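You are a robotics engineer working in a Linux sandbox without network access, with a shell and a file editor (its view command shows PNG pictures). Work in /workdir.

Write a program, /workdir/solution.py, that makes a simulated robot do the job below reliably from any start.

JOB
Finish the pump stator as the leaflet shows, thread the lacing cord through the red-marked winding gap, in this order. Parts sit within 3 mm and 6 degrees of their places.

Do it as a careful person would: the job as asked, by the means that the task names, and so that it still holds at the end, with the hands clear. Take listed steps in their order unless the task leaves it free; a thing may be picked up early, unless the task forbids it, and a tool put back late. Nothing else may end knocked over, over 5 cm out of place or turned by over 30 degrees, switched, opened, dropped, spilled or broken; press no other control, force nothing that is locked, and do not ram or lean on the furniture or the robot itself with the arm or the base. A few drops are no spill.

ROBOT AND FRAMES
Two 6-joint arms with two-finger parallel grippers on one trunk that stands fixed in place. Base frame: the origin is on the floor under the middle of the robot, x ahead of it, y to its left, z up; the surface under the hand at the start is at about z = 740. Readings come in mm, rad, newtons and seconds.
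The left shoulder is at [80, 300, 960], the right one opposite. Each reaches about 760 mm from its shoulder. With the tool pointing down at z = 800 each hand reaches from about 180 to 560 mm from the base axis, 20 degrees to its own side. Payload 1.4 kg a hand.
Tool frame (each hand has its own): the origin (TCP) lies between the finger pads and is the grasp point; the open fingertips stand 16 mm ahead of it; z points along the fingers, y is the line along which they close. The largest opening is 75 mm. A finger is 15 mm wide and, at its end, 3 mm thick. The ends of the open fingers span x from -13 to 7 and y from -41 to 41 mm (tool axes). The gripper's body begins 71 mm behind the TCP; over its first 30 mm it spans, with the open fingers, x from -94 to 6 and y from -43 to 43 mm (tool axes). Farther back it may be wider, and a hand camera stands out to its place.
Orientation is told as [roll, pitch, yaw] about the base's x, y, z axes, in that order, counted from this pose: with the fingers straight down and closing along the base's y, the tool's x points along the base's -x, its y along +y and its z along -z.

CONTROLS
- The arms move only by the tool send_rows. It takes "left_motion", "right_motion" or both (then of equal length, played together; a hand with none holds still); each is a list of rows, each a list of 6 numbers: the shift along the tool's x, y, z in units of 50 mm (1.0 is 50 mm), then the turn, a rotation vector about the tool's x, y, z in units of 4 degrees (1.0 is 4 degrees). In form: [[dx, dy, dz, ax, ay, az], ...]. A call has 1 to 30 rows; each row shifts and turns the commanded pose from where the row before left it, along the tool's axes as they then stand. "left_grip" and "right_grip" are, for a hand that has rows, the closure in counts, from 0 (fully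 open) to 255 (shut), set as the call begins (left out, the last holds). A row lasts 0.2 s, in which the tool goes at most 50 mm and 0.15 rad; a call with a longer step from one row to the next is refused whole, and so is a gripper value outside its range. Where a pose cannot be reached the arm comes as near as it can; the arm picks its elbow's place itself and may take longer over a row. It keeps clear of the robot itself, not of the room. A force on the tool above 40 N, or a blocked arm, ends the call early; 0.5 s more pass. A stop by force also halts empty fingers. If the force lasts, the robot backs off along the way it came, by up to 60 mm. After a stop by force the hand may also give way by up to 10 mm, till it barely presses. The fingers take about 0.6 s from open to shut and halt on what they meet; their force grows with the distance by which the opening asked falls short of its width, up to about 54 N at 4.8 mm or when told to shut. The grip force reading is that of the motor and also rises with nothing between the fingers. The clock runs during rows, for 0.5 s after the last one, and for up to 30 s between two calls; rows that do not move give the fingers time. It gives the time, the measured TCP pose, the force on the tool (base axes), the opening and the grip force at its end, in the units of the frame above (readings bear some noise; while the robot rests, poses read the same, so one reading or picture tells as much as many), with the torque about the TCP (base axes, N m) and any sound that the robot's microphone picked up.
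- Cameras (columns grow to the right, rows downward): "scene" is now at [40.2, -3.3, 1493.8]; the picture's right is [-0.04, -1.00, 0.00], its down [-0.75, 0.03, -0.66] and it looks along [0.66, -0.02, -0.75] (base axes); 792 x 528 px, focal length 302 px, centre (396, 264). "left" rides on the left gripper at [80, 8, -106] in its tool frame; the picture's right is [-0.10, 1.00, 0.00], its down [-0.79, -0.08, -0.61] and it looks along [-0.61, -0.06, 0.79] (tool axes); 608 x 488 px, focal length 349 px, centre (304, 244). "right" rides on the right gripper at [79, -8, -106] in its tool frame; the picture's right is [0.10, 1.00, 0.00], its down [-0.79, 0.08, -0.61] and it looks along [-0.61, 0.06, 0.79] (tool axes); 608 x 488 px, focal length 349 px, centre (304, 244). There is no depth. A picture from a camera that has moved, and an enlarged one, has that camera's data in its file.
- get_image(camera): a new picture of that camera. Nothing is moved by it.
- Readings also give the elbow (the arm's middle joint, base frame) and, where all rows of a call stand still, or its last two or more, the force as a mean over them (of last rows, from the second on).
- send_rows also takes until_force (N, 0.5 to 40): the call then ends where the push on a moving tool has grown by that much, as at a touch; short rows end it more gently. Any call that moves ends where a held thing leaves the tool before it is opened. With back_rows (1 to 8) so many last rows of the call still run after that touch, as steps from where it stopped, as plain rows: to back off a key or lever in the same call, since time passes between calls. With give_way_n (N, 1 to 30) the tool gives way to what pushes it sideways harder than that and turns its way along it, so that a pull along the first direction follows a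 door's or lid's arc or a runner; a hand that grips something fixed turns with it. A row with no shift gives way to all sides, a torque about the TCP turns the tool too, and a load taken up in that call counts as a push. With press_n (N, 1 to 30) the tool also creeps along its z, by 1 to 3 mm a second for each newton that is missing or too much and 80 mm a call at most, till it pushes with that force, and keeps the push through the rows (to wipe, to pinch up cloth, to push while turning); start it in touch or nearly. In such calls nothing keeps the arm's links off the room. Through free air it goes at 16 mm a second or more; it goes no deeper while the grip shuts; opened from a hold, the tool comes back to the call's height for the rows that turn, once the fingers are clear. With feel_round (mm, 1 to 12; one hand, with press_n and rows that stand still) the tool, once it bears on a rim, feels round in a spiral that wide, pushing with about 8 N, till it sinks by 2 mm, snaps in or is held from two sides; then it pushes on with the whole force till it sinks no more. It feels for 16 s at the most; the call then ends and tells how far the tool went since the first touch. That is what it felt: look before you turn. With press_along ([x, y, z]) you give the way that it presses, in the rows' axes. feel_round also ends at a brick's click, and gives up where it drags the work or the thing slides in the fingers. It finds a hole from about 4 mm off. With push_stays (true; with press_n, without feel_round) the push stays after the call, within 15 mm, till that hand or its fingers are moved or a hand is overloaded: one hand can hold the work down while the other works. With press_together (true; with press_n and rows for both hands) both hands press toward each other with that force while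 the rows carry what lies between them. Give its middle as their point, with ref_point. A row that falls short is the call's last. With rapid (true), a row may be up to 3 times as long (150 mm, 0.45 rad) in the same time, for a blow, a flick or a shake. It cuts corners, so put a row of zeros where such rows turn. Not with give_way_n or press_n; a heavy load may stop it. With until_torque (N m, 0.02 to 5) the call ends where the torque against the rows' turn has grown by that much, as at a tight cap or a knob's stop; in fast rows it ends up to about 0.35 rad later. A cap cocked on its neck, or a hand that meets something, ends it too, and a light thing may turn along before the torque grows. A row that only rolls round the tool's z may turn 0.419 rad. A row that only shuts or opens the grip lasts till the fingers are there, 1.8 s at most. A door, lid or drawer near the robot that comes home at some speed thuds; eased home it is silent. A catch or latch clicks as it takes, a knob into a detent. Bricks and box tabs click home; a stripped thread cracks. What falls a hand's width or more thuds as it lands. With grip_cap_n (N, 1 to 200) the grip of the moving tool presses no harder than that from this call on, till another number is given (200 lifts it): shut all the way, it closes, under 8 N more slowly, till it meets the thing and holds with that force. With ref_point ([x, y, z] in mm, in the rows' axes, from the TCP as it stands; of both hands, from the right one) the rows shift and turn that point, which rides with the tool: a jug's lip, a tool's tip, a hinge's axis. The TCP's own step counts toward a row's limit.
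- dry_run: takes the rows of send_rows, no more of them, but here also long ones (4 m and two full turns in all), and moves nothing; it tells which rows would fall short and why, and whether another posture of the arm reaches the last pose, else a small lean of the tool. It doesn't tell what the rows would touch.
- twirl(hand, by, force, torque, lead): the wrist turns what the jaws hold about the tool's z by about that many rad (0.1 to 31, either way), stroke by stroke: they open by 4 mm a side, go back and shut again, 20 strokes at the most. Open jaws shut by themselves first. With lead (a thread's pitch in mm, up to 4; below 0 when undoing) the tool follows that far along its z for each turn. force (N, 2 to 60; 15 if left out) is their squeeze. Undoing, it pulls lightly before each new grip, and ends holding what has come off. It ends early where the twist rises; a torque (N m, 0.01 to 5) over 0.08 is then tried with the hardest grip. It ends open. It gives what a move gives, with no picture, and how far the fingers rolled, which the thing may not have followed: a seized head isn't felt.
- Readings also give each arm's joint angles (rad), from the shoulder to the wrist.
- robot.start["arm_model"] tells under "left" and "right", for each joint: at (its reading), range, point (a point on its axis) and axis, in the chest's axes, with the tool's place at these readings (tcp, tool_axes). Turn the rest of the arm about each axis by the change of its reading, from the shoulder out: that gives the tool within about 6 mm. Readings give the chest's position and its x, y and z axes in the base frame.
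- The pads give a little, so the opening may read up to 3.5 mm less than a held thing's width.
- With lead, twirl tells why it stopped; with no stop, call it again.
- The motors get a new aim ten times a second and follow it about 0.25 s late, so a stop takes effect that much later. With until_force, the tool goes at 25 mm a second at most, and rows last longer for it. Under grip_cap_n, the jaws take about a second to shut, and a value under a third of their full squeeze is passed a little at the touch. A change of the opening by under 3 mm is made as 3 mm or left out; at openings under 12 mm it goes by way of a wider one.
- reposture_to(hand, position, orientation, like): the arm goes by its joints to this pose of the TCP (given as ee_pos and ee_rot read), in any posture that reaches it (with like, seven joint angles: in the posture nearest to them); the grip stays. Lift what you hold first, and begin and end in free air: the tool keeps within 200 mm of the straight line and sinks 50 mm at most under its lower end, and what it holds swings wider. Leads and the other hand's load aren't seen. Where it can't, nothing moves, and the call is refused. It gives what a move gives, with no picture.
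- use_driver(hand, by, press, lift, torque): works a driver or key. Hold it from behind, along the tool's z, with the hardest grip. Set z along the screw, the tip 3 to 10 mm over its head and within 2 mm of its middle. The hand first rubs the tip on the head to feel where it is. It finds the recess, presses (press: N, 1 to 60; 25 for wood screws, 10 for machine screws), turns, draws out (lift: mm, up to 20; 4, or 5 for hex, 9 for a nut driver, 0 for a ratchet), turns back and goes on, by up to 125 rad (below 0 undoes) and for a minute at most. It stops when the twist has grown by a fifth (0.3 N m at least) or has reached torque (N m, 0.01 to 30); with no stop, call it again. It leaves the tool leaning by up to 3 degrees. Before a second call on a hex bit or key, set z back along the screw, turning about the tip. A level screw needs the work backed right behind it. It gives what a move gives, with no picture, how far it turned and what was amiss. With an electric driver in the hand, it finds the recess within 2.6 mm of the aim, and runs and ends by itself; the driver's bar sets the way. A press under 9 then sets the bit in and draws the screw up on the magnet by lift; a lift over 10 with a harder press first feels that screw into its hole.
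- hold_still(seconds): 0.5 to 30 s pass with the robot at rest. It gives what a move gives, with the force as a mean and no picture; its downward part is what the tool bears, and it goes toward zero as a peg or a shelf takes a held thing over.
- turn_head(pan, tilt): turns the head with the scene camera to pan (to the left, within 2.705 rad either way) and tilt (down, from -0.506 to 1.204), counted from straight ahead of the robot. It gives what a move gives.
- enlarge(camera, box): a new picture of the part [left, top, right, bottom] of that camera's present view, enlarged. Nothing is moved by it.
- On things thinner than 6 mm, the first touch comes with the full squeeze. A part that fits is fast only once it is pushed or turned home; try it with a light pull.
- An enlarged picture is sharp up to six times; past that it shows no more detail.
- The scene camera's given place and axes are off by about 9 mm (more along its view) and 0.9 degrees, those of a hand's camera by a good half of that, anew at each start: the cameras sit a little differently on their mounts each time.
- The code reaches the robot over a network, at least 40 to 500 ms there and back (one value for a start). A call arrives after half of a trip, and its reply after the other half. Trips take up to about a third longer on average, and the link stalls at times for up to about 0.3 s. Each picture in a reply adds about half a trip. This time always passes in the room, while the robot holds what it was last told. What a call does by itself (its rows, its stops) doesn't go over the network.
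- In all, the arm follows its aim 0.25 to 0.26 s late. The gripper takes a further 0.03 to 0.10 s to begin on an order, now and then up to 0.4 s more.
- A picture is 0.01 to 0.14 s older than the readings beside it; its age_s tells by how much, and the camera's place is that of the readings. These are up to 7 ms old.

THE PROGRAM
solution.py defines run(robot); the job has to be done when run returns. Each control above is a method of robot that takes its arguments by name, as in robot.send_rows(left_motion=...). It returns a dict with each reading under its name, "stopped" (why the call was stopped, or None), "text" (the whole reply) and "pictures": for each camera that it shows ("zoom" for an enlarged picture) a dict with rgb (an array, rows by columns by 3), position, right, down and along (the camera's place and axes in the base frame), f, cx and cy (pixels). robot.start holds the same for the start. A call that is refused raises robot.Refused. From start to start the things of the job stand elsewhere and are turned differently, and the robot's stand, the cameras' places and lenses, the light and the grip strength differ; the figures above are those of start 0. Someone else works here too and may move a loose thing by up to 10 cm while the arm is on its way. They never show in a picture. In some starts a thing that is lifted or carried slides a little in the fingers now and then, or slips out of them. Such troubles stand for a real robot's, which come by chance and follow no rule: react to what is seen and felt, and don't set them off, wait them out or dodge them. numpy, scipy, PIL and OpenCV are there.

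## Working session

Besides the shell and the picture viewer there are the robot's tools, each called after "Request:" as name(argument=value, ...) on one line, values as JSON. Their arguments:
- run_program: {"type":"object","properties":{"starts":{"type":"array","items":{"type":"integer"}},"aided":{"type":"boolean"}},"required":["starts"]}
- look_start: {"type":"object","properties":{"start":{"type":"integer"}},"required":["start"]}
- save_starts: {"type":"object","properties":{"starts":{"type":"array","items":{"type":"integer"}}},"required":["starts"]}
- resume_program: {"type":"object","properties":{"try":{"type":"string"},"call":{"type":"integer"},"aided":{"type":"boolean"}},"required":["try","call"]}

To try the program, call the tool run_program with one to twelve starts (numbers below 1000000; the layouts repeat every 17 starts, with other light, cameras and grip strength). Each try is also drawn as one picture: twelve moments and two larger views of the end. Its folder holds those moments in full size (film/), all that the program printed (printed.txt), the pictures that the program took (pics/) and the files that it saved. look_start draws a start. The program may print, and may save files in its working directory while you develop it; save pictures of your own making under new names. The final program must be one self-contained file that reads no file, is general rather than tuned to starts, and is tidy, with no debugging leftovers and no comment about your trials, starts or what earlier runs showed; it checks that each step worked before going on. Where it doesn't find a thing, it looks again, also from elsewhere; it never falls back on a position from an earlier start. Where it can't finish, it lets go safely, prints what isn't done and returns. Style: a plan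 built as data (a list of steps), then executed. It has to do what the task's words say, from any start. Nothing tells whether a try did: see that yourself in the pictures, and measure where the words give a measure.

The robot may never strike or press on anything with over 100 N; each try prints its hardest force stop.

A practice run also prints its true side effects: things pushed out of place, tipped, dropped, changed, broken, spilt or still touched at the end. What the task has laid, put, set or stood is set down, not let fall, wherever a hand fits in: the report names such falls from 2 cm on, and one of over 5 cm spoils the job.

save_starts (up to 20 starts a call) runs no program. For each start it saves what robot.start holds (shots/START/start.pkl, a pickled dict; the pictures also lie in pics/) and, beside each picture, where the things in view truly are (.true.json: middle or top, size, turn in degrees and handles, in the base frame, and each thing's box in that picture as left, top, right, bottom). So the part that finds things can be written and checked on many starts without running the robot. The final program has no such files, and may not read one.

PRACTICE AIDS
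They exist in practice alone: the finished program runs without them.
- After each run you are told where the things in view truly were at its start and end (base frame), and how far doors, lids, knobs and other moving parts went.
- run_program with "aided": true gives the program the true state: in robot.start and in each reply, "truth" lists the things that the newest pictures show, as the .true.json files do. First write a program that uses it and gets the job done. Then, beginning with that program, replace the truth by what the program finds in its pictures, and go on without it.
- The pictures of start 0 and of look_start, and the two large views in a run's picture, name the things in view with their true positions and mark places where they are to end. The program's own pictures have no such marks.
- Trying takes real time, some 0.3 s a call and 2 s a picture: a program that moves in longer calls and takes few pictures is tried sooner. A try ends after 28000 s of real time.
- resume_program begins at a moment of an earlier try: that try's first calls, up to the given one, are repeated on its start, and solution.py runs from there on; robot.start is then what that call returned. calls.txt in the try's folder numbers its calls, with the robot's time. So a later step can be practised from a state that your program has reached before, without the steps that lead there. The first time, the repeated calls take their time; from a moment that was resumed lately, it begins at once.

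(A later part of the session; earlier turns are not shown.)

```bash
cd /workdir/dev; cat shapes.py body.py arm.py
```

```text
from vision import *

# ---------------------------------------------------------------- the stator and its parts

BENCH = -95.0


class Stator:
    """Its frame has the origin in the middle of the stack's top and x toward the open slots."""

    PITCH = 22.5
    BORE, TOOTH, OUTSIDE, STACK = 40.9, 6.23, 75.0, 50.0
    RING = (50.0, 70.0, 16.0, 31.0)
    SLOT, WEDGE_TOP, WEDGE_REST = 44.4, 11.0, 9.0
    GROOVE, GROOVE_FLOOR, GROOVE_PLAY = 60.0, 18.5, 1.25
    LEAD, COLLAR_TOP, LEAD_TOP, COLLAR, WIRE = 66.0, 39.0, 93.0, 4.25, 1.4
    LEADS = {"blue": 112.5, "yellow": 90.0, "red": 67.5}
    OPEN_SLOTS = (-56.25, -33.75, -11.25, 11.25, 33.75, 56.25)
    POCKETS = (22.5, -22.5, -67.5)
    TIES = (45, 0, -45, -90, 135, 157.5, 180, -157.5)
    GAP, KNOT = -135.0, (-63.0, -33.0, 24.0)
    CUFF = (47.0, 61.0, 6.1, 1.25)
    MARK = (4.55, 16.5, 62.0)
    POSTS = (180, 60, -60)
    TIE = (1.8, 49.0, 71.0, 32.0)

    def __init__(self):
        self.spots = np.vstack([line(station(angle, self.LEAD, 36)[:3, 3], station(angle, self.LEAD, 92)[:3, 3], 3)
                                for angle in self.LEADS.values()])
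        self.wedged = {a for a in np.arange(-168.75, 180, self.PITCH) if a not in self.OPEN_SLOTS}

    def solid(self, points):
        x, y, z = points.T
        radius, angle = np.hypot(x, y), np.degrees(np.arctan2(y, x))
        beside = np.abs(np.radians(angle % self.PITCH - self.PITCH / 2)) * radius
        inner, outer, low, high = self.RING
        stack = (z < -0.3) & (radius > self.BORE + 0.8) & (radius < self.OUTSIDE - 0.4)
        ring = ((radius - (inner + outer) / 2) / 10.8) ** 4 + ((z - (low + high) / 2) / 8.3) ** 4 < 1
        legs = (z > 0) & (z < high - 5) & (radius > 48.5) & (radius < 61) & (beside < 4.3 + np.maximum(z - 8, 0) / 2)
        wedges = (z < self.WEDGE_TOP - 0.4) & (np.abs(radius - self.SLOT) < 1.2) & (beside < 4.2)
        return stack | ring | legs | (wedges & np.isin(self.slot_of(points), list(self.wedged)))

    def distance(self, points):
        flat = np.c_[np.hypot(points[:, 0], points[:, 1]), points[:, 2]]
        found = [box_distance(flat, (58, -45), (17, 45)), box_distance(flat, (60, 23.5), (6.5, 4)) - 4.5,
                 box_distance(flat, (54, 8), (7, 8)), box_distance(flat, (47, -91), (47, 4))]
        found += [box_distance(apply(inv(station(angle)), points), (85, 0, -58), (12, 10, 35)) for angle in self.POSTS]
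        for angle in self.LEADS.values():
            foot = station(angle, self.LEAD)[:3, 3]
            found.append(rod_distance(points, foot + Z * 31, foot + Z * (self.LEAD_TOP - 1.5), 1.5))
            found.append(rod_distance(points, foot + Z * 31, foot + Z * 36, self.COLLAR))
        found.append(np.where(np.isin(self.slot_of(points), list(self.wedged)),
                              box_distance(flat, (self.SLOT, 0), (1.6, self.WEDGE_TOP)), np.inf))
        return np.min(found, 0)

    def slot_of(self, points):
        return (np.degrees(np.arctan2(points[:, 1], points[:, 0])) // self.PITCH + 0.5) * self.PITCH

    def features(self, eye):
        def facing(T, sign):
            return sign * apply(inv(T), eye)[0] > 0.3 * np.linalg.norm(eye[:2] - T[:2, 3])

        for angle in np.arange(0, 360, self.PITCH):
            T, w = station(angle, self.BORE), self.TOOTH
            if facing(T, -1):
                yield "tooth top", moved(T, edge((0, 1 - w, 0), (0, w - 1, 0), Z, DARK, 1.2))
                for side in (-1, 1):
                    yield "tooth side", moved(T, edge((0, side * w, -1), (0, side * w, -25), side * Y, DIM, 2))
        for angle in self.wedged:
            T = station(angle, self.SLOT)
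            yield "wedge", moved(T, box_edges(apply(inv(T), eye), (1.5, 4.5), 2, self.WEDGE_TOP, RED, foot=False))
        for colour, angle in self.LEADS.items():
            centre = station(angle, self.LEAD)[:3, 3]
            cue = {"blue": BLUE, "yellow": (-1.0, 1.4, -0.3), "red": (0.4, -1.4, 1.0)}[colour]
            yield "collar", flanks(eye, centre, self.COLLAR, self.COLLAR_TOP - 7, self.COLLAR_TOP - 1, cue, 0.7)
            yield "lead", flanks(eye, centre, self.WIRE, self.COLLAR_TOP + 3, self.LEAD_TOP - 2, EITHER, 2)
            away = unit(np.r_[centre[:2] - eye[:2], 0]) * np.sign(eye[2] - self.LEAD_TOP)
            top, across = centre + Z * self.LEAD_TOP + away * 0.8, np.cross(Z, away) * 0.5
            yield "lead top", edge(top - across, top + across, Z + away, EITHER, 0.2)
        half, drop, start = self.MARK
        for radius, sign in ((self.OUTSIDE + 0.1, 1), (self.BORE - 0.1, -1)):
            T = station(self.GAP, radius)
            if facing(T, sign):
                for side in (-1, 1):
                    yield f"mark{sign}", moved(T, edge((0, side * half, -1), (0, side * half, 1 - drop), side * Y, RED, 1))
                yield f"mark foot{sign}", moved(T, edge((0, 1 - half, -drop), (0, half - 1, -drop), -Z, RED, 0.4))
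        if eye[2] > 15:
            T = station(self.GAP)
            yield "mark end", moved(T, edge((start, 1 - half, 0), (start, half - 1, 0), -X, RED, 0.6))
            for side in (-1, 1):
                yield "mark top", moved(T, edge((start + 1, side * half, 0), (74, side * half, 0), side * Y, RED, 1))
            rim = arc(self.OUTSIDE, 0, (1, 0), EITHER, 3)
            yield "rim", rim[(unit(eye - rim[:, :3]) * rim[:, 6:9]).sum(1) < 0]
        for angle in self.TIES:
            T = station(angle)
            half, inner, outer, top = self.TIE
            sight = unit(apply(inv(T), eye) - (60, 0, top))
            for side in (-1, 1):
                if sight[2] > 0.3 and abs(sight[1]) < 1.2 * sight[2]:
                    yield f"tie top {angle} {side}", moved(T, edge((56, side * half, top), (64, side * half, top), side * Y, WHITE, 1.2))
                for radius, sign in ((inner, -1), (outer, 1)):
                    if sign * sight[0] > 0.6:
                        yield f"tie{sign} {angle} {side}", moved(T, edge((radius, side * half, 20), (radius, side * half, 27), side * Y, WHITE, 1.2))
        if np.hypot(*eye[:2]) > self.OUTSIDE + 5:
            yield "stack", flanks(eye, np.zeros(3), self.OUTSIDE, -25, -1, EITHER, 1.5)

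    def edges(self, eye):
        rows = np.vstack([rows for _, rows in self.features(eye)])
        return rows[~hidden(rows[:, :3], eye, self.solid)]


def box_edges(eye, half, low, high, cue, foot=True, trim=0.8, step=1.5):
    """The contour of an upright box."""
    lows, highs = np.r_[-half[0], -half[1], low], np.r_[half[0], half[1], high]
    rows = []
    for along in range(3):
        i, j = (along + 1) % 3, (along + 2) % 3
        for si in (-1, 1):
            for sj in (-1, 1):
                corner = np.where(np.eye(3)[i] * si + np.eye(3)[j] * sj > 0, highs, lows)
                on_foot = along != 2 and corner[2] == low
                if ((eye[i] - corner[i]) * si > 0) != ((eye[j] - corner[j]) * sj > 0) and (foot or not on_foot):
                    a, b = corner.copy(), corner.copy()
                    a[along], b[along] = lows[along] + trim, highs[along] - trim
                    rows.append(edge(a, b, np.eye(3)[i] * si + np.eye(3)[j] * sj, cue, step))
    return np.vstack(rows) if rows else np.zeros((0, 12))


def level_ring(half, z):
    return np.array([(x * half[0], y * half[1], z) for x in (-1, 1) for y in (-1, 1)])


class Part:
    """A loose part. Its frame has the origin at the end that goes in first, and z along its length.

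    In its rack, which is RACK high, that end stands FOOT over the bench. SHOWN is the stretch that shows when it is in place.
    LOOKALIKES are the turns that can't be told from afar when it lies. A search has found it at a rating of SURE.
    """

    TURNS, LOOKALIKES, CORD, SURE = (0, 180), (HERE, turn(Z, 90)), np.inf, 0.45
    seated = lost = False

    def __init__(self, T, racked=False):
        self.T, self.racked = T, racked
        self.middle = Z * self.LENGTH / 2
        self.half = np.r_[self.HALF, self.LENGTH / 2]
        self.spots = np.vstack([line(corner, corner + Z * self.LENGTH, 4) for corner in level_ring(self.HALF, 0)])

    @classmethod
    def symmetries(cls):
        return [flip @ turn(Z, angle) for flip in (HERE, shift(Z * cls.LENGTH) @ turn(X, 180)) for angle in cls.TURNS]

    def twins(self):
        """The poses that this part may be taken to have; one from a rack keeps its sides as they are."""
        return [self.T] if self.racked else [self.T @ S for S in self.symmetries()]

    def edges(self, eye):
        return contour(self.CORNERS, eye, self.CUE)

    def distance(self, points):
        return box_distance(points, self.middle, self.half)

    @classmethod
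    def lying(cls, roll=0):
        """Its pose when it lies level with its middle at the origin and its leading end toward x."""
        return turn(Y, -90) @ turn(Z, roll) @ shift(-Z * cls.LENGTH / 2)

    def favour(self, view, T):
        """What else in a picture speaks for this pose."""
        return 0.0

    @property
    def centre(self):
        return apply(self.T, self.middle)

    def spine(self, low, high):
        return line(Z * low, Z * high, 3)


class Wedge(Part):
    NAME, CUE, HALF, LENGTH = "slot wedge", (1.0, -1.4, 0), (1.5, 4.5), 62.0
    FOOT, RACK, SHOWN = 8.0, 28.0, (55, 62)
    CORNERS = np.vstack([level_ring((1, 3.5), 0), level_ring(HALF, 2), level_ring(HALF, 60), level_ring((1, 3.5), 62)])


class Sleeve(Part):
    HALF, LENGTH = (3.8, 3.8), 45.0
    FOOT, RACK, SHOWN, LOOKALIKES = 20.0, 20.0, (10, 45), (HERE,)
    CORNERS = np.array([station(angle, radius, z)[:3, 3] for angle in range(0, 360, 15)
                        for radius, z in ((3.4, 0), (3.82, 0.4), (3.82, 44.6), (3.4, 45))])

    def edges(self, eye):
        return contour(self.CORNERS, eye, self.CUE, (1.5, 0.3))

    def twins(self):
        return [T @ turn(Z, angle) for T in super().twins()[::2] for angle in range(0, 360, 15)]

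    def distance(self, points):
        return box_distance(np.c_[np.hypot(points[:, 0], points[:, 1]), points[:, 2]], (0, 22.5), (3.8, 22.5))


class BlueSleeve(Sleeve):
    NAME, CUE, COLOUR = "blue sleeve", BLUE, "blue"


class YellowSleeve(Sleeve):
    NAME, CUE, COLOUR, SURE = "yellow sleeve", YELLOW, "yellow", 0.36


class RedSleeve(Sleeve):
    NAME, CUE, COLOUR, SURE = "red sleeve", RED, "red", 0.55


class Separator(Part):
    """A thin sheet, bent round a centre that lies on its -x."""

    NAME, CUE, HALF, LENGTH = "phase separator", (-1.0, 2.0, -1.0), (0.5, 17.0), 28.0
    FOOT, RACK, SHOWN = 12.0, 20.0, (20, 28)
    RADIUS, SPAN, TURNS, SURE = 60.0, 16.3, (0,), 0.3
    # Their rack goes on in a plate with the bodkin's two rests: middles, from the last separator, and half sizes.
    RACK_END = (((-1, 31, 10), (25, 7, 10)), ((-1, 82, 2), (14, 44, 2)), ((-1, 77, 7), (10, 3, 7)), ((-1, 117, 7), (10, 3, 7)))

    def __init__(self, T, racked=False):
        super().__init__(T, racked)
        self.spots = np.array([self.on_sheet(angle, z) for angle in np.linspace(-self.SPAN, self.SPAN, 9)
                               for z in np.linspace(0, self.LENGTH, 6)])
        joints = np.array([[self.on_sheet(angle, z, out) for z in (0, self.LENGTH) for out in (-self.HALF[0], self.HALF[0])]
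                           for angle in np.linspace(-self.SPAN, self.SPAN, 6)])
        self.pieces = np.concatenate([joints[:-1], joints[1:]], 1)

    def on_sheet(self, angle, z, out=0.0):
        return station(angle, self.RADIUS + out, z)[:3, 3] - X * self.RADIUS

    def spine(self, low, high):
        return self.spots[(self.spots[:, 2] >= low) & (self.spots[:, 2] <= high)]

    def edges(self, eye):
        return outline(self.pieces, eye, self.CUE)

    def distance(self, points):
        x, y, z = (points + X * self.RADIUS).T
        return box_distance(np.c_[np.hypot(x, y) - self.RADIUS, np.arctan2(y, x) * self.RADIUS, z], self.middle, self.half)


class Bodkin(Part):
    """Its point leads; the cord leaves its other end and reaches CORD mm from the knot on the stator."""

    NAME, CUE, HALF, LENGTH, CORD = "lacing bodkin", YELLOW, (1.5, 2.5), 58.0, 270.0
    SHOWN, EYE = (0, 15), 54.0
    LOOKALIKES = [flip @ turn(Z, roll) for flip in (HERE, shift(Z * LENGTH) @ turn(X, 180)) for roll in range(0, 360, 90)]
    CORNERS = np.vstack([level_ring((1.35, 0.15), 0.4), level_ring((1.35, 2.3), 8), level_ring((1.35, 2.3), 57.9)])

    @classmethod
    def symmetries(cls):
        return [turn(Z, angle) for angle in cls.TURNS]

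    def twins(self):
        return [self.T]

    @property
    def tail(self):
        return apply(self.T, Z * self.LENGTH)

    @property
    def width(self):
        """Its width as it lies, flat or on edge."""
        return 2 * self.HALF[int(abs(self.T[2, 0]) > 0.7)]

    def edges(self, eye):
        rows = [contour(self.CORNERS, eye, self.CUE, (1.5, 0.6)), flanks(eye, np.zeros(3), 0.95, 60, 63, WHITE, 0.5)]
        sight = unit(eye - self.middle)
        if (np.abs(sight[:2]) * self.HALF[::-1] > 0.55).all():
            crease = np.r_[np.sign(sight[:2]) * (1.35, 2.3), 0]
            rows.append(edge(crease + Z * 9, crease + Z * 56, crease, EITHER))
        if unit(eye - Z * self.EYE)[0] > 0.3:
            rows.append(moved(shift(self.HALF[0], 0, self.EYE) @ turn(Y, 90), arc(1.1, 0, (1, 0), (-0.8, -0.2, 0.6), 0.35)))
        return np.vstack(rows)

    def favour(self, view, T):
        """The white cord tells its tail from its point."""
        fan = np.array([[(x * k, y * k, 32 + k) for k in range(6)] for x in (-0.5, 0, 0.5) for y in (-0.5, 0, 0.5)])
        tail, point = (sample(view.log, view.project(apply(T, self.middle + fan * way))[0])[..., 2].mean(1).max() for way in (1, -1))
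        return 0.3 * np.tanh(2 * (tail - point))


class Rests:
    """The bodkin's two rests and their plate, given as boxes."""

    def __init__(self, boxes):
        self.boxes = boxes

    def edges(self, eye):
        rows = []
        for (middle, half), (along, i, j) in itertools.product(self.boxes, ((X, Y, Z), (Y, X, Z), (Z, X, Y))):
            for one, other in itertools.product((i, -i), (j, -j) if along is Z else (j,)):
                corner, way = middle + (half - 0.2) * (one + other), along * (half - 1)
                if max((eye - corner) @ one, (eye - corner) @ other) > 0:
                    rows.append(edge(corner - way, corner + way, one + other, EITHER, 1 + half[1] / 40))
        return np.vstack(rows)
from shapes import *

# ---------------------------------------------------------------- the arm's build


class Linkage:
    """Joints: swing, shoulder, elbow, wrist pitch, wrist side, roll; all zero stands straight up."""

    LINKS = ((0, 0, 0), (20.0, 0, 0), (0, 0, 264.0), (0, 0, 252.2), (0, 0, 73.8), (0, 0, 0))
    AXES = (Z, Y, Y, Y, X, Z)
    TOOL = (43.5, 0, 166.7)
    LOW = np.array([-2.5, -1.5, 0.0, -1.29, -1.53, -2.05])
    HIGH = np.array([2.5, 2.05, 2.8, 1.77, 1.53, 2.05])

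    def __init__(self, root):
        self.root = root

    def frames(self, joints):
        T, frames = self.root, []
        for link, axis, angle in zip(self.LINKS, self.AXES, joints):
            T = T @ pose(rot(axis * angle), link)
            frames.append(T)
        return frames + [T @ shift(self.TOOL)]

    def tool(self, joints):
        return self.frames(joints)[-1]

    def solve(self, T):
        """The joint angles for tool poses, and how many mm the arm could stretch farther."""
        upper, fore, last = (link[2] for link in self.LINKS[2:5])
        T = inv(self.root) @ T
        x, y, z = (T[..., :3, :] @ np.r_[np.negative(self.TOOL), 1]).T
        swing = np.arctan2(y, x)
        north, west, upward = (T[..., k, :3].T for k in range(3))
        forward, sideways = north * np.cos(swing) + west * np.sin(swing), west * np.cos(swing) - north * np.sin(swing)
        pitch = np.pi - np.arctan2(forward[2], -upward[2])
        side, roll = -np.arcsin(np.clip(sideways[2], -1, 1)), np.arctan2(sideways[0], sideways[1])
        ahead, up = np.hypot(x, y) - self.LINKS[1][0] - last * np.sin(pitch), z - last * np.cos(pitch)
        span = np.hypot(ahead, up)
        elbow = np.arccos(np.clip((span ** 2 - upper ** 2 - fore ** 2) / (2 * upper * fore), -1, 1))
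        shoulder = np.arctan2(ahead, up) - np.arctan2(fore * np.sin(elbow), upper + fore * np.cos(elbow))
        return np.stack([swing, shoulder, elbow, pitch - shoulder - elbow, side, roll], -1), upper + fore - span

    def spare(self, T, offsets=0.0):
        """What is left to the nearest limit, counting a degree of a joint as 2 mm of stretch."""
        joints, stretch = self.solve(T)
        below, above = joints - offsets - self.LOW, self.HIGH - joints + offsets
        return np.minimum(stretch, 2 * np.degrees(np.minimum(np.delete(below, 2, -1).min(-1), above.min(-1))))


class Gripper:
    """The hand's shape in its tool frame."""

    FRONT, TIP, ROOT = 7.0, 16.0, -71.0
    BACK = ((-71, -47, -35, -19, -1, 16), (-88, -88, -64, -42, -24, -4.2))
    THICK = ((-71, -45, -40, -10.2, 16), (22, 22, 20.4, 7.9, 3.3))
    BODY = ((-44, 0, -79), (50, 43, 8))
    SHUT_TIP = level_ring((5.6, 3.3), 16) + X * 1.4
    MOTOR = ((-43.5, 0, -110), (-43.5, 0, -175), 31)

    def __init__(self, side):
        self.side = side
        self.camera = np.array([90, 8 * side, -120.0])
        self.stick = (self.camera * (0, 1, 1) - X * 15, self.camera, 6)
        self.stored = {}

    def balls(self, opening):
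        """Rows of centre and radius that cover its surface."""
        opening = round(opening)
        if opening not in self.stored:
            skin = []
            for z in np.r_[np.arange(self.TIP, -14, -2.0), np.arange(-14, self.ROOT, -3.0)]:
                back, thick = np.interp(z, *self.BACK), np.interp(z, *self.THICK)
                rim = [line((self.FRONT, 0, z), (self.FRONT, thick, z), 3),
                       line((self.FRONT, thick, z), (back, thick, z), 3 if z > -14 else 9),
                       line((back, thick, z), (back, 0, z), 4)]
                skin += [(np.vstack(rim) + Y * opening / 2) * (1, side, 1) for side in (-1, 1)]
            middle, half = np.array(self.BODY)
            corners = [middle + half * (x, y, 1) for x, y in ((1, 1), (1, -1), (-1, -1), (-1, 1), (1, 1))]
            skin += [line(a, b, 4) - Z * drop for a, b in zip(corners, corners[1:]) for drop in (0, 8, 16)]
            skin = np.vstack(skin)
            rods = [(line(a, b, radius / 2), radius) for a, b, radius in (self.MOTOR, self.stick)]
            rods.append((self.camera[None], 16))
            self.stored[opening] = np.vstack([np.c_[skin, np.zeros(len(skin))]]
                                             + [np.c_[spots, np.full(len(spots), r)] for spots, r in rods])
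        return self.stored[opening]

    def distance(self, points, opening):
        x, y, z = points.T
        beside = np.abs(y) - opening / 2
        finger = np.max([x - self.FRONT, (np.interp(z, *self.BACK) - x) * 0.65, -beside,
                         (beside - np.interp(z, *self.THICK)) * 0.92, z - self.TIP, self.ROOT - z], 0)
        return np.min([finger, box_distance(points, *self.BODY), rod_distance(points, *self.MOTOR),
                       rod_distance(points, *self.stick), np.linalg.norm(points - self.camera, axis=1) - 16], 0)


class Fingers:
    """The fingers' outline as their own camera sees it."""

    OUTER = ((7, 3.3, 16), (7, 7.86, -10.15), (7, 20.36, -40))
    INNER = ((7, 0, 16), (-4.15, 0, 16), (-24, 1.26, -1), (-42, 2.89, -19))

    def __init__(self, opening):
        rows = []
        for side in (-1, 1):
            for chain, outward in ((self.OUTER, Y * side), (self.INNER, Z - X / 2)):
                corners = (np.array(chain) + Y * opening / 2) * (1, side, 1)
                rows += [edge(a + unit(b - a), b - unit(b - a), outward, EITHER, 1.2)
                         for a, b in zip(corners, corners[1:])]
        self.rows = np.vstack(rows)

    def edges(self, eye):
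        return self.rows
from body import *

# ---------------------------------------------------------------- moving an arm


class Trouble(Exception):
    """A step did not work out."""


class Lost(Trouble):
    """A part is not where it should be."""

    def __init__(self, part):
        super().__init__(f"the {part.NAME} is not where it should be")
        self.part = part


class Arm:
    """An arm's readings, the joint angles it was last told, and what is known of its errors."""

    WIDEST = 75.0
    PLAY = np.radians([0.1, 0.06, 0.06, 0.12, 0.18, 0.2])

    def __init__(self, robot, name):
        self.robot, self.name = robot, name
        first, shoulder = np.add(robot.start["arm_model"][name]["point"][:2], robot.start["chest position"])
        self.on_base = Linkage(shift(first[0], first[1], shoulder[2]))
        self.linkage = Linkage(self.on_base.root)
        self.gripper = Gripper(np.sign(first[1]))
        self.offsets, self.untrimmed = np.zeros(6), None
        self.note(robot.start)
        self.told = self.read.copy()
        picture = robot.start["pictures"][name]
        self.mount = inv(self.tool) @ View(picture).told
        self.lens = picture["f"], np.array(picture["rgb"].shape[1::-1])
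        self.held = self.hold = self.in_hand = self.partner = self.stopped = None

    def note(self, reply):
        R = Rotation.from_euler("xyz", reply[self.name + "_ee_rot"]).as_matrix() @ POINTING_DOWN
        self.read = self.on_base.solve(pose(R, reply[self.name + "_ee_pos"]))[0]
        self.opening = reply[self.name + "_opening"]
        self.force = np.array(reply.get(self.name + "_mean force", reply[self.name + "_wrist_force"]))

    @property
    def joints(self):
        return self.read + self.offsets

    @property
    def tool(self):
        return self.linkage.tool(self.joints)

    @property
    def aim(self):
        """Where the tool would be if the joints did just as they were told."""
        return self.linkage.tool(self.told + self.offsets)

    @property
    def lag(self):
        return twist_to(self.tool, self.aim)[:3]

    @property
    def camera(self):
        return self.tool @ self.mount

    def joints_for(self, T):
        return self.linkage.solve(T)[0]

    def spare(self, T):
        return self.linkage.spare(T, self.offsets)

    def limbs(self, joints):
        frames = self.linkage.frames(joints)
        elbow, wrist, hand = (frames[k][:3, 3] for k in (2, 3, 4))
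        return frames[-1], [(elbow, wrist, 38), (wrist, hand, 52)]

    def balls(self, joints, opening, carrying=True):
        """The tool's pose, and rows of centre and radius that cover forearm, hand and load."""
        T, limbs = self.limbs(joints)
        hand = self.gripper.balls(opening)
        rows = [np.c_[apply(T, hand[:, :3]), hand[:, 3]]]
        rows += [np.insert(line(a, b, 25), 3, radius, 1) for a, b, radius in limbs]
        if self.held and carrying:
            rows.append(np.insert(apply(T @ self.in_hand, self.held.spots), 3, 0, 1))
        return T, np.vstack(rows)

    def distance(self, points, joints, opening):
        T, limbs = self.limbs(joints)
        found = np.min([rod_distance(points, *limb) for limb in limbs], 0)
        local = apply(inv(T), points)
        rough = np.linalg.norm(local - (0, 0, -70), axis=1) - 140
        near = rough < 30
        rough[near] = self.gripper.distance(local[near], opening)
        return np.minimum(found, rough)

    def follow(self, path, opening=None, **options):
        """Run through these true joint angles, one row each; False if something stopped the arm."""
        if opening is not None:
            options[self.name + "_grip"] = int(np.clip(round(255 * (1 - opening / self.WIDEST)), 0, 255))
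        for first in range(0, len(path), 30):
            chunk = np.array(path[first:first + 30]) - self.offsets
            poses = [self.linkage.tool(joints) for joints in [self.told, *chunk]]
            steps = [inv(a) @ b for a, b in zip(poses, poses[1:])]
            rows = [[*(step[:3, 3] / 50), *(np.degrees(rotvec(step[:3, :3])) / 4)] for step in steps]
            reply = self.robot.send_rows(**{self.name + "_motion": rows}, **options)
            for arm in (self, self.partner):
                arm.note(reply)
            self.stopped = reply["stopped"]
            self.told = self.read.copy() if self.stopped else chunk[-1]
            for arm in (self, self.partner):
                if arm.held and arm.opening < arm.hold.width / 3 - 0.4:
                    raise Lost(arm.held)
            if self.stopped:
                return False
        return True

    def swing(self, start, goal, step=36.0):
        """Joint angles on the straight way between two postures, a row apart."""
        samples = [self.linkage.tool(joints) for joints in np.linspace(start, goal, 6)]
        gaps = np.array([apart(a, b) for a, b in zip(samples, samples[1:])])
        rows = 5 * max((gaps / (step, min(step / 5, 7.5))).max(), np.abs(goal - start).max() / 5 / 0.14)
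        return list(np.linspace(start, goal, int(rows) + 2)[1:])

    def straight(self, start, goal, step=12.0):
        """Joint angles on the straight way between two tool poses."""
        distance, angle = apart(start, goal)
        rows = int(max(distance / step, angle / min(step / 2, 7))) + 1
        twist = twist_to(start, goal)
        return [self.joints_for(nudged(start, twist * (k + 1) / rows)) for k in range(rows)]

    def glide(self, goal, step=12.0, pause=3, **options):
        path = self.straight(self.aim, goal, step)
        return self.follow(path + path[-1:] * pause, **options)

    def rest(self, rows=1, **options):
        return self.follow([self.told + self.offsets] * rows, **options)

    @property
    def trimmed(self):
        return self.untrimmed is not None

    def trim(self, T):
        """Correct the arm's place by T, for the neighbourhood of this posture."""
        if not self.trimmed:
            self.untrimmed = self.linkage.root
        self.linkage.root = squared(T @ self.linkage.root)

    def untrim(self):
        if self.trimmed:
            self.linkage.root, self.untrimmed = self.untrimmed, None

    def keep(self, part, hold):
        self.held, self.hold, self.in_hand = part, hold, inv(hold.T)

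    def let_go(self, gape):
        self.held = None
        self.rest(4, opening=self.hold.width + gape)

    def sensitivity(self, point):
        """How a pose seen at this point shifts with each joint's offset and with the camera's mount."""
        frames = self.linkage.frames(self.joints)
        columns = []
        for T, axis in zip(frames, self.linkage.AXES):
            axis = T[:3, :3] @ axis
            columns.append(np.r_[np.cross(axis, point - T[:3, 3]), axis])
        return np.hstack([np.array(columns).T, leverage(frames[-1], point)])


class Calibration:
    """A Kalman filter over the robot's place at the stator, its joint offsets and its camera mounts."""

    def __init__(self, arms):
        self.slices = {arm: slice(6 + 12 * k, 18 + 12 * k) for k, arm in enumerate(arms)}
        each = np.r_[np.radians([1.0, 1.0, 1.0, 2.5, 2.5, 2.5]), spread(6, 0.5)]
        self.P = np.diag(np.r_[12, 12, 3, np.radians([0.01, 0.01, 1.0]), each, each] ** 2)

    def move_base(self, T):
        for arm in self.slices:
            arm.linkage.root = T @ arm.linkage.root
            if arm.trimmed:
                arm.untrimmed = T @ arm.untrimmed

    def set_mount(self, arm, mount, covariance):
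        arm.mount = mount
        block = slice(self.slices[arm].start + 6, self.slices[arm].stop)
        self.P[block, block] = covariance + np.diag(spread(0.3, 0.05) ** 2)

    def model(self, arm, point):
        H = np.zeros((6, len(self.P)))
        H[:, self.slices[arm]] = arm.sensitivity(point)
        H[:, :6] = np.eye(6)
        H[:3, 3:6] = -cross_matrix(point)
        play = H[:, self.slices[arm]][:, :6] * arm.PLAY
        return H, play @ play.T + np.diag(spread(0.5, 0.1) ** 2)

    def doubt(self, arm, point):
        """The covariance of where this arm's camera would see a pose that is fixed to the bench."""
        H, noise = self.model(arm, point)
        return H @ self.P @ H.T + noise

    def learn(self, arm, seen, covariance):
        """Take in a sighting of the stator, given in the camera's frame."""
        total = np.zeros(len(self.P))
        for _ in range(3):
            found = arm.camera @ seen
            H, noise = self.model(arm, found[:3, 3])
            gain = self.P @ H.T @ np.linalg.inv(H @ self.P @ H.T + noise + 4 * covariance)
            change = gain @ (twist_to(found, HERE) + H @ total) - total
            total += change
            self.move_base(nudged(HERE, change[:6]))
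            for each, block in self.slices.items():
                each.offsets = each.offsets + change[block][:6]
                each.mount = nudged(HERE, change[block][6:]) @ each.mount
        self.P = (np.eye(len(self.P)) - gain @ H) @ self.P
        joints = np.arange(6) + self.slices[arm].start
        self.P[joints, joints] += (0.3 * arm.PLAY) ** 2
```

```bash
cd /workdir/dev; cat bench.py eyes.py
```

```text
from arm import *

# ---------------------------------------------------------------- the bench: what stands where, and ways round it


class Bench:
    """Everything is told in the stator's frame."""

    WALL = 125.0
    PARKED = np.radians([35, 5, 88, 87, 0, 0])

    def __init__(self, robot):
        self.robot = robot
        self.arms = [Arm(robot, "left"), Arm(robot, "right")]
        self.arms[0].partner, self.arms[1].partner = self.arms[::-1]
        self.calibration = Calibration(self.arms)
        self.stator = Stator()
        self.parts, self.racks = [], []
        self.chance = np.random.default_rng(0)

    def parked(self, arm):
        return self.PARKED * (arm.gripper.side, 1, 1, 1, 1, 1)

    def standing(self, without=()):
        away = [*without, *(arm.held for arm in self.arms)]
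        return [part for part in self.parts if part not in away and not part.lost]

    def gap(self, balls, without=()):
        """From these balls to the nearest thing on the bench, as far as that is under 30 mm."""
        points, radii = balls[:, :3], balls[:, 3]
        gap = min(30, (np.minimum(points[:, 2] - BENCH, self.WALL - points[:, 0]) - radii).min())
        things = [(self.stator.distance, HERE, np.zeros(3), (97, 97, 95))] if self.stator not in without else []
        things += [(part.distance, part.T, part.middle, part.half + 2) for part in self.standing(without)]
        things += [(None, HERE, *rack) for rack in self.racks]
        for measure, T, middle, half in things:
            near = (np.abs(points - apply(T, middle)) - np.abs(T[:3, :3]) @ half).max(1) < gap + radii
            if near.any():
                local = apply(inv(T), points[near])
                gap = min(gap, ((measure(local) if measure else box_distance(local, middle, half)) - radii[near]).min())
        return gap

    def clearance(self, arm, joints, opening=None, without=(), carrying=True):
        """The least gap between this arm, in this posture, and the things on the bench."""
        opening = arm.opening if opening is None else opening
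        T, balls = arm.balls(joints, opening, carrying)
        gap = self.gap(balls, without)
        if arm.held and carrying:
            gap = min(gap, arm.held.CORD - np.linalg.norm(apply(T @ arm.in_hand, Z * arm.held.LENGTH) - Stator.KNOT))
        spots = np.vstack([self.stator.spots] + [apply(part.T, part.spots) for part in self.standing(without)
                                                 if np.linalg.norm(part.centre - T[:3, 3]) < 200])
        return min(gap, arm.gripper.distance(apply(inv(T), spots), opening).min() - 1.5)

    def elbow_room(self, arm, joints, others=None, openings=None):
        """The least gap between the two arms."""
        other = arm.partner
        sides = list(zip((arm, other), (joints, other.joints if others is None else others),
                         openings or (arm.opening, other.opening)))
        gaps = []
        for first, second in (sides, sides[::-1]):
            balls = first[0].balls(*first[1:], carrying=openings is None)[1]
            gaps.append((second[0].distance(balls[:, :3], *second[1:]) - balls[:, 3]).min())
        return min(gaps)

    def free(self, arm, path, gap, room):
        return all(self.clearance(arm, joints) > gap and self.elbow_room(arm, joints) > room
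                   for joints in path[len(path) // 2::-1] + path[len(path) // 2 + 1:])

    def raised(self, arm, joints, lift, back):
        T = shift(Z * lift) @ arm.linkage.tool(joints) @ shift(-Z * back)
        return arm.joints_for(T) if arm.spare(T) > 0 else joints

    def route(self, arm, goal):
        """A short clear way by the joints from where the arm is told to be to the goal."""
        start = arm.told + arm.offsets
        gap = min(14, 0.7 * min(self.clearance(arm, start), self.clearance(arm, goal)) - 0.5)
        room = min(25, 0.7 * min(self.elbow_room(arm, start), self.elbow_room(arm, goal)) - 0.5)
        detours = ((0, 0), (50, 0), (25, 50), (110, 20), (70, 110), (190, 50), (0, 70), (150, 160))
        heads, tails = ([self.raised(arm, end, *detour) for detour in detours] for end in (start, goal))
        ways = [[start, head, tail, goal] for head in heads for tail in tails]
        ways += [[start, head, self.parked(arm), tail, goal] for head in heads for tail in tails]
        known = {}
        for way in sorted(ways, key=lambda way: np.abs(np.diff(way, axis=0) * (3, 3, 2, 1, 1, 0.5)).max(1).sum()):
            legs = [(a, b) for a, b in zip(way, way[1:]) if np.abs(a - b).max() > 1e-6]
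            for a, b in legs:
                key = a.tobytes() + b.tobytes()
                if key not in known:
                    known[key] = self.free(arm, arm.swing(a, b, 12), gap, room)
                if not known[key]:
                    break
            else:
                return [joints for a, b in legs for joints in arm.swing(a, b) + [b]][:-1]
        return None

    def park(self, arm):
        self.travel(arm, self.parked(arm))

    def withdraw(self, arm):
        """Take a hand away from whatever it is near, by the roomiest straight way."""
        if self.clearance(arm, arm.joints) > 15 and self.elbow_room(arm, arm.joints) > 25:
            return
        back, outward = -arm.tool[:3, 2], unit(arm.tool[:3, 3] * (1, 1, 0))

        def room(way):
            tools = np.array([shift(way * distance) @ arm.tool for distance in range(5, 56, 10)])
            gaps = [min(self.clearance(arm, joints), self.elbow_room(arm, joints), 8) for joints in arm.joints_for(tools)]
            return sum(gaps) + min(arm.spare(tools).min(), 0)

        way = max((Z, back, unit(Z + back), outward, unit(Z - outward)), key=room)
        arm.glide(shift(way * 55) @ arm.tool, 6)

    def travel(self, arm, goal, opening=None):
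        """Take the arm to these joint angles, sending the other arm aside if it is in the way."""
        other = arm.partner
        if opening is None and np.abs(arm.told + arm.offsets - goal).max() < 0.01:
            return
        path = self.route(arm, goal) if other.held or self.elbow_room(arm, goal) > 45 else None
        if path is None and not other.held and np.abs(other.joints - self.parked(other)).max() > 0.1:
            self.park(other)
            path = self.route(arm, goal)
        if path is None:
            raise Trouble(f"no clear way for the {arm.name} arm")
        arm.untrim()
        if not arm.follow(path + [goal] * 4, opening):
            raise Trouble(f"the {arm.name} arm was stopped: {arm.stopped}")
from bench import *

# ---------------------------------------------------------------- looking


class Eyes(Bench):
    def photo(self, arm, point, span):
        """A picture that covers span mm round the point, from an arm's camera or (None) the head's."""
        T, (f, size) = (arm.camera, arm.lens) if arm else (self.head, self.head_lens)
        local = apply(inv(T), point)
        half = size / 2 / np.clip(size[1] * local[2] / (span * f), 1, 6)
        middle = np.clip(size / 2 + f * local[:2] / max(local[2], 1), half, size - half)
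        box = [float(value) for value in (*(middle - half), *(middle + half))]
        view = View(self.robot.enlarge(camera=arm.name if arm else "scene", box=box)["pictures"]["zoom"], T)
        view.arm = arm
        return view

    def screen(self, view, target):
        """Tell the view what may stand in front of the target."""
        view.screens = [self.solid_for(view.arm, view.T, target)]
        return view

    def solid_for(self, watcher, camera, target, other=None):
        """What may hide the target from an arm's camera, with the other arm as it stands or in the posture given."""
        def solid(points):
            inside = np.zeros(len(points), bool)
            if target is not self.stator:
                near = (np.abs(points) < 96).all(1)
                inside[near] = self.stator.solid(points[near])
            boxes = [(part.T, part.middle, part.half + 1.5) for part in self.parts if part is not target and not part.lost]
            for T, middle, half in boxes + [(HERE, *rack) for rack in self.racks]:
                if np.linalg.norm(apply(T, middle) - points[0]) < 200:
                    inside |= (np.abs(apply(inv(T), points) - middle) < half).all(1)
            for arm in self.arms:
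                if arm is watcher:
                    local = apply(arm.mount @ inv(camera), points)
                    near = (np.abs(local - (-40, 0, -35)) < (55, 65, 56)).all(1)
                    inside[near] |= arm.gripper.distance(local[near], arm.opening) < 0.8
                else:
                    inside |= arm.distance(points, arm.joints if other is None else other, arm.opening) < 2.5
            return inside
        return solid

    def sight_stator(self, view, tries=1):
        """Set a hand camera's picture right by the stator in it, and learn from that. Gives the fit's covariance."""
        arm = view.arm
        doubt = np.diag(spread(1.5, 0.3) ** 2)
        if not arm.trimmed:
            doubt = 3 * doubt + 2 * self.calibration.doubt(arm, np.zeros(3))
        fit = locate(self.stator, [self.screen(view, self.stator)], HERE, doubt, tries)
        log("stator", arm.name, fit.share, fit.count, twist_to(HERE, fit.T), view=view, items=[(self.stator, fit.T)])
        if fit.count < 20 or fit.share < np.interp(fit.count, (20, 60, 120), (0.8, 0.5, 0.4)):
            return None
        seen = inv(view.T) @ fit.T
        if not arm.trimmed and fit.count > 60:
            self.calibration.learn(arm, seen, fit.covariance)
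        arm.trim(inv(arm.camera @ seen))
        view.T = arm.camera
        return fit.covariance

    def vantages(self, arm, point, elevations, distances, count=8000):
        """Camera poses and their joint angles, drawn at random, that show the point clear of the arm's own fingers."""
        def draw(*spans):
            return self.chance.uniform(*np.transpose(spans), (count, len(spans)))

        looks = Rotation.from_euler("ZYZ", draw((-180, 180), np.add(elevations, 90), (-180, 180)), degrees=True)
        cameras = np.tile(HERE, (count, 1, 1))
        cameras[:, :3, :3] = (looks * Rotation.from_euler("XY", draw((-22, -17), (-22, 22)), degrees=True)).as_matrix()
        cameras[:, :3, 3] = point - looks.apply(Z) * draw(distances)
        cameras = cameras[arm.spare(cameras @ inv(arm.mount)) > 12]
        return cameras, arm.joints_for(cameras @ inv(arm.mount))

    def shown(self, arm, camera, points, target, other=None):
        """The share of the points that this arm's camera would see from there."""
        local = apply(inv(camera), points)
        framed = (np.abs(local[:, :2]) < local[:, 2:] * arm.lens[1] / arm.lens[0] / 2.2).all(1)
        return (framed & ~hidden(points, camera[:3, 3], self.solid_for(arm, camera, target, other))).mean()

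    def vantage(self, arm, points, target, cost, elevations, distances, others=(), stay=False):
        """A cheap posture that shows the points and keeps clear of the other arm in these postures."""
        cameras, postures = self.vantages(arm, points.mean(0), elevations, distances)
        if stay and np.linalg.norm(points.mean(0) - arm.camera[:3, 3]) < distances[1] + 30:
            cameras, postures = np.r_[[arm.camera], cameras], np.r_[[arm.told + arm.offsets], postures]
        options = []
        for k in np.argsort(cost(unit(points.mean(0) - cameras[:, :3, 3]), postures))[:120]:
            if self.clearance(arm, postures[k], 25) > 18 and all(self.elbow_room(arm, postures[k], other) > 50 for other in others):
                options.append((self.shown(arm, cameras[k], points, target, *others[:1]) - len(options) / 200, k))
                if options[-1][0] > 0.85 or len(options) > 40:
                    break
        if not options:
            raise Trouble(f"the {arm.name} camera has no place to look from")
        log("vantage", arm.name, max(options)[0], len(options), cameras[max(options)[1]][:3, 3] - points.mean(0))
        return postures[max(options)[1]]

    def find_mount(self, arm):
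        """Find where the camera sits on its hand from the open fingers in its picture."""
        R = arm.mount[:3, :3]
        doubt = np.diag(spread(1, 0.5) ** 2)
        doubt[:3, :3] = R @ np.diag([5.0, 5.0, 9.0]) ** 2 @ R.T
        view = self.photo(arm, apply(arm.tool, (0, 0, -5)), 125)
        view.T = arm.mount
        fit = locate(Fingers(arm.opening), [view], HERE, doubt, 24, 5)
        log("mount", arm.name, fit.share, twist_to(HERE, fit.T), view=view, items=[(Fingers(arm.opening), fit.T)])
        if fit.share > 0.75:
            self.calibration.set_mount(arm, inv(fit.T) @ arm.mount, fit.covariance)
        return fit.share > 0.75

    def find_stator(self):
        """Find the copper ring in the head's picture, then the whole stator in an enlarged one."""
        picture = self.robot.get_image(camera="scene")["pictures"]["scene"]
        view = View(picture)
        self.head, self.head_lens = view.told, (view.f, view.size)
        grid = np.stack(np.meshgrid(np.arange(300, 800, 4.0), np.arange(-450, 450, 4.0), 740 - BENCH + 25), -1)[:, :, 0]
        radius = 4 * np.hypot(*np.meshgrid(np.arange(-25, 26), np.arange(-25, 26)))
        ring, beside = np.abs(radius - 60) < 9, (radius < 35) | (np.abs(radius - 89) < 9)
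        copper = sample(view.log, view.project(grid)[0]) @ np.float32(COPPER)
        score = cv2.filter2D(copper, -1, ring / ring.sum() - beside / beside.sum())
        peaks = np.argwhere(score == cv2.dilate(score, np.ones((25, 25), np.uint8)))
        for peak in sorted(map(tuple, peaks), key=lambda peak: -score[peak])[:2]:
            view = self.photo(None, grid[peak], 240)
            for yaw in (0, 0, 7, -7, 15, -15):
                guess = shift(grid[peak] - Z * 25) @ turn(Z, yaw)
                fit = locate(self.stator, [view], guess, np.r_[9, 9, 9, np.radians([1, 1, 2])], 20)
                log("scene", fit.share, fit.count, fit.T[:3, 3], view=view, items=[(self.stator, fit.T)])
                if fit.share > 0.55:
                    self.head = inv(fit.T) @ view.told
                    middle = view.at_height(view.project(fit.T[:3, 3])[0], 740 - BENCH)
                    self.calibration.move_base(inv(shift(middle) @ turn(Z, np.degrees(rotvec(fit.T[:3, :3])[2]) / 2)))
                    return True
        return False

    def calibrate(self, arm, sightings=4):
        """Look at the stator from several unlike postures to learn the arm's errors."""
        options = [joints for joints in self.vantages(arm, Z * 15, (38, 65), (210, 300))[1]
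                   if arm.linkage.tool(joints)[2, 3] > 135][:60]
        visited, good = [], 0
        for _ in range(sightings + 4):
            usable = [joints for joints in options if self.clearance(arm, joints) > 25]
            if visited:
                joints = max(usable, key=lambda joints: min(np.linalg.norm(joints - old) for old in visited))
            else:
                joints = min(usable, key=lambda joints: np.abs(joints[4:]).sum())
            visited.append(joints)
            self.travel(arm, joints, 0)
            good += self.sight_stator(self.photo(arm, Z * 15, 190 if good else 260), 30 if good < 3 else 10) is not None
            if good == sightings:
                return
        raise Trouble(f"the {arm.name} camera could not find the stator")

    def search(self, kind, view, poses, floor, keep=12):
        """Rated fits of this kind of part, posed like one of these but anywhere in the picture; nothing shows under floor."""
        shape, guesses = kind(HERE), []
        view.screens = [lambda points: points[:, 2] < floor]
        for T, column in itertools.product(poses, np.linspace(0.1, 0.9, 5)):
            centre = apply(T, shape.middle)
            middle = view.at_height(view.size * (column, 0.5), centre[2])
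            here = shift(middle - centre) @ T
            edges = moved(here, shape.edges(apply(inv(here), view.T[:3, 3])))
            edges = edges[(edges[:, 2] > floor + 1) & (edges[:, 9:] == kind.CUE).all(1)]
            guesses += [(score, shift(way) @ here) for score, way in scan(view, edges, middle, 4)
                        if score > 0.25 and abs(view.project(middle + way)[0][0] / view.size[0] - column) < 0.13]
        fits = [(score, refine(shape, [view], T, np.r_[6, 6, 1.2, np.radians([1.5, 1.5, 5])], (5, 4, 3, 2)))
                for score, T in sorted(guesses, key=lambda guess: -guess[0])[:keep]]
        return [(score * fit.share, fit) for score, fit in fits]

    def overviews(self, places):
        """Pictures of these places on the bench by the head's camera and then, as long as more are asked for, by the hands'."""
        points = [np.r_[place, BENCH + 15] for place in places]
        for arm in self.arms:
            if not arm.held:
                self.park(arm)
        yield from (self.photo(None, point, 240) for point in points)
        for point in points:
            arm = min(self.arms, key=lambda arm: np.linalg.norm(arm.linkage.root[:3, 3] - point))
            try:
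                self.travel(arm, self.vantage(arm, point[None], None, lambda _, postures: np.abs(postures - arm.joints).max(1), (50, 75), (300, 380)))
            except Trouble:
                continue
            yield self.photo(arm, point, 240)

    def survey(self, wanted):
        """Find the parts that stand in their racks; wanted tells how many there are of each kind."""
        sightings, self.parts = {kind: [] for kind in wanted}, []
        places = [(x, y) for x in (-60, -230, 60) for y in (235, -230, -430, 430, 0)]
        for view in self.overviews(places):
            found = []
            for kind, count in wanted.items():
                sightings[kind] += self.search(kind, view, [shift(0, 0, BENCH + kind.FOOT)], BENCH + kind.RACK, 20)
                log(kind.NAME, [(round(m, 2), fit.T[:3, 3].round()) for m, fit in sorted(sightings[kind], key=lambda s: -s[0])][:8])
                count += len(found)
                for merit, fit in sorted(sightings[kind], key=lambda sighting: -sighting[0]):
                    place = fit.T[:2, 3]
                    if (len(found) < count and merit > kind.SURE and np.hypot(*place) > 100
                            and all(np.hypot(*(place - part.T[:2, 3])) > 20 for part in found)):
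                        found.append(kind(fit.T, racked=True))
            if len(found) == sum(wanted.values()):
                break
        else:
            raise Trouble("not all parts are to be seen")
        self.parts = found
        self.racks = [(np.r_[part.T[:2, 3], BENCH + part.RACK / 2], np.array([25, 28, part.RACK / 2])) for part in found]
        first = max((part.T[:3, 3] * (1, 1, 0) for part in found if isinstance(part, Separator)), key=lambda place: place[1])
        self.racks += [(first + middle + Z * BENCH, np.array(half)) for middle, half in Separator.RACK_END]

    def sightings(self, part, place):
        """Poses in which a part may be lying, each with the camera that saw it, searching from this place outward."""
        offsets = sorted(itertools.product(range(-2, 3), repeat=2), key=np.linalg.norm)
        places = [each for each in place + np.multiply(offsets, (150, 200)) if -330 < each[0] < self.WALL][:9]
        poses = [shift(Z * (BENCH + 8)) @ turn(Z, yaw) @ part.lying() for yaw in range(0, 360, 6)]
        tried = [other.centre for other in self.standing([part])]
        for view in self.overviews(places):
            fits = sorted(self.search(type(part), view, poses, BENCH), key=lambda rated: -rated[0] * rated[1].merit)
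            log("lying", part.NAME, [(round(m, 2), round(f.merit, 2), apply(f.T, part.middle).round(), f.T[:3, 2].round(2)) for m, f in fits[:4]],
                view=view, items=[(part, fit.T) for _, fit in fits[:1]])
            fresh = len(tried) + 2
            for merit, fit in fits:
                centre = apply(fit.T, part.middle)
                if (merit > 0.2 and len(tried) < fresh and all(np.linalg.norm(centre - other) > 12 for other in tried)
                        and not hidden(centre[None], view.T[:3, 3], lambda points: self.stator.distance(points) < 3)[0]):
                    tried.append(centre)
                    yield fit.T, view.T
```

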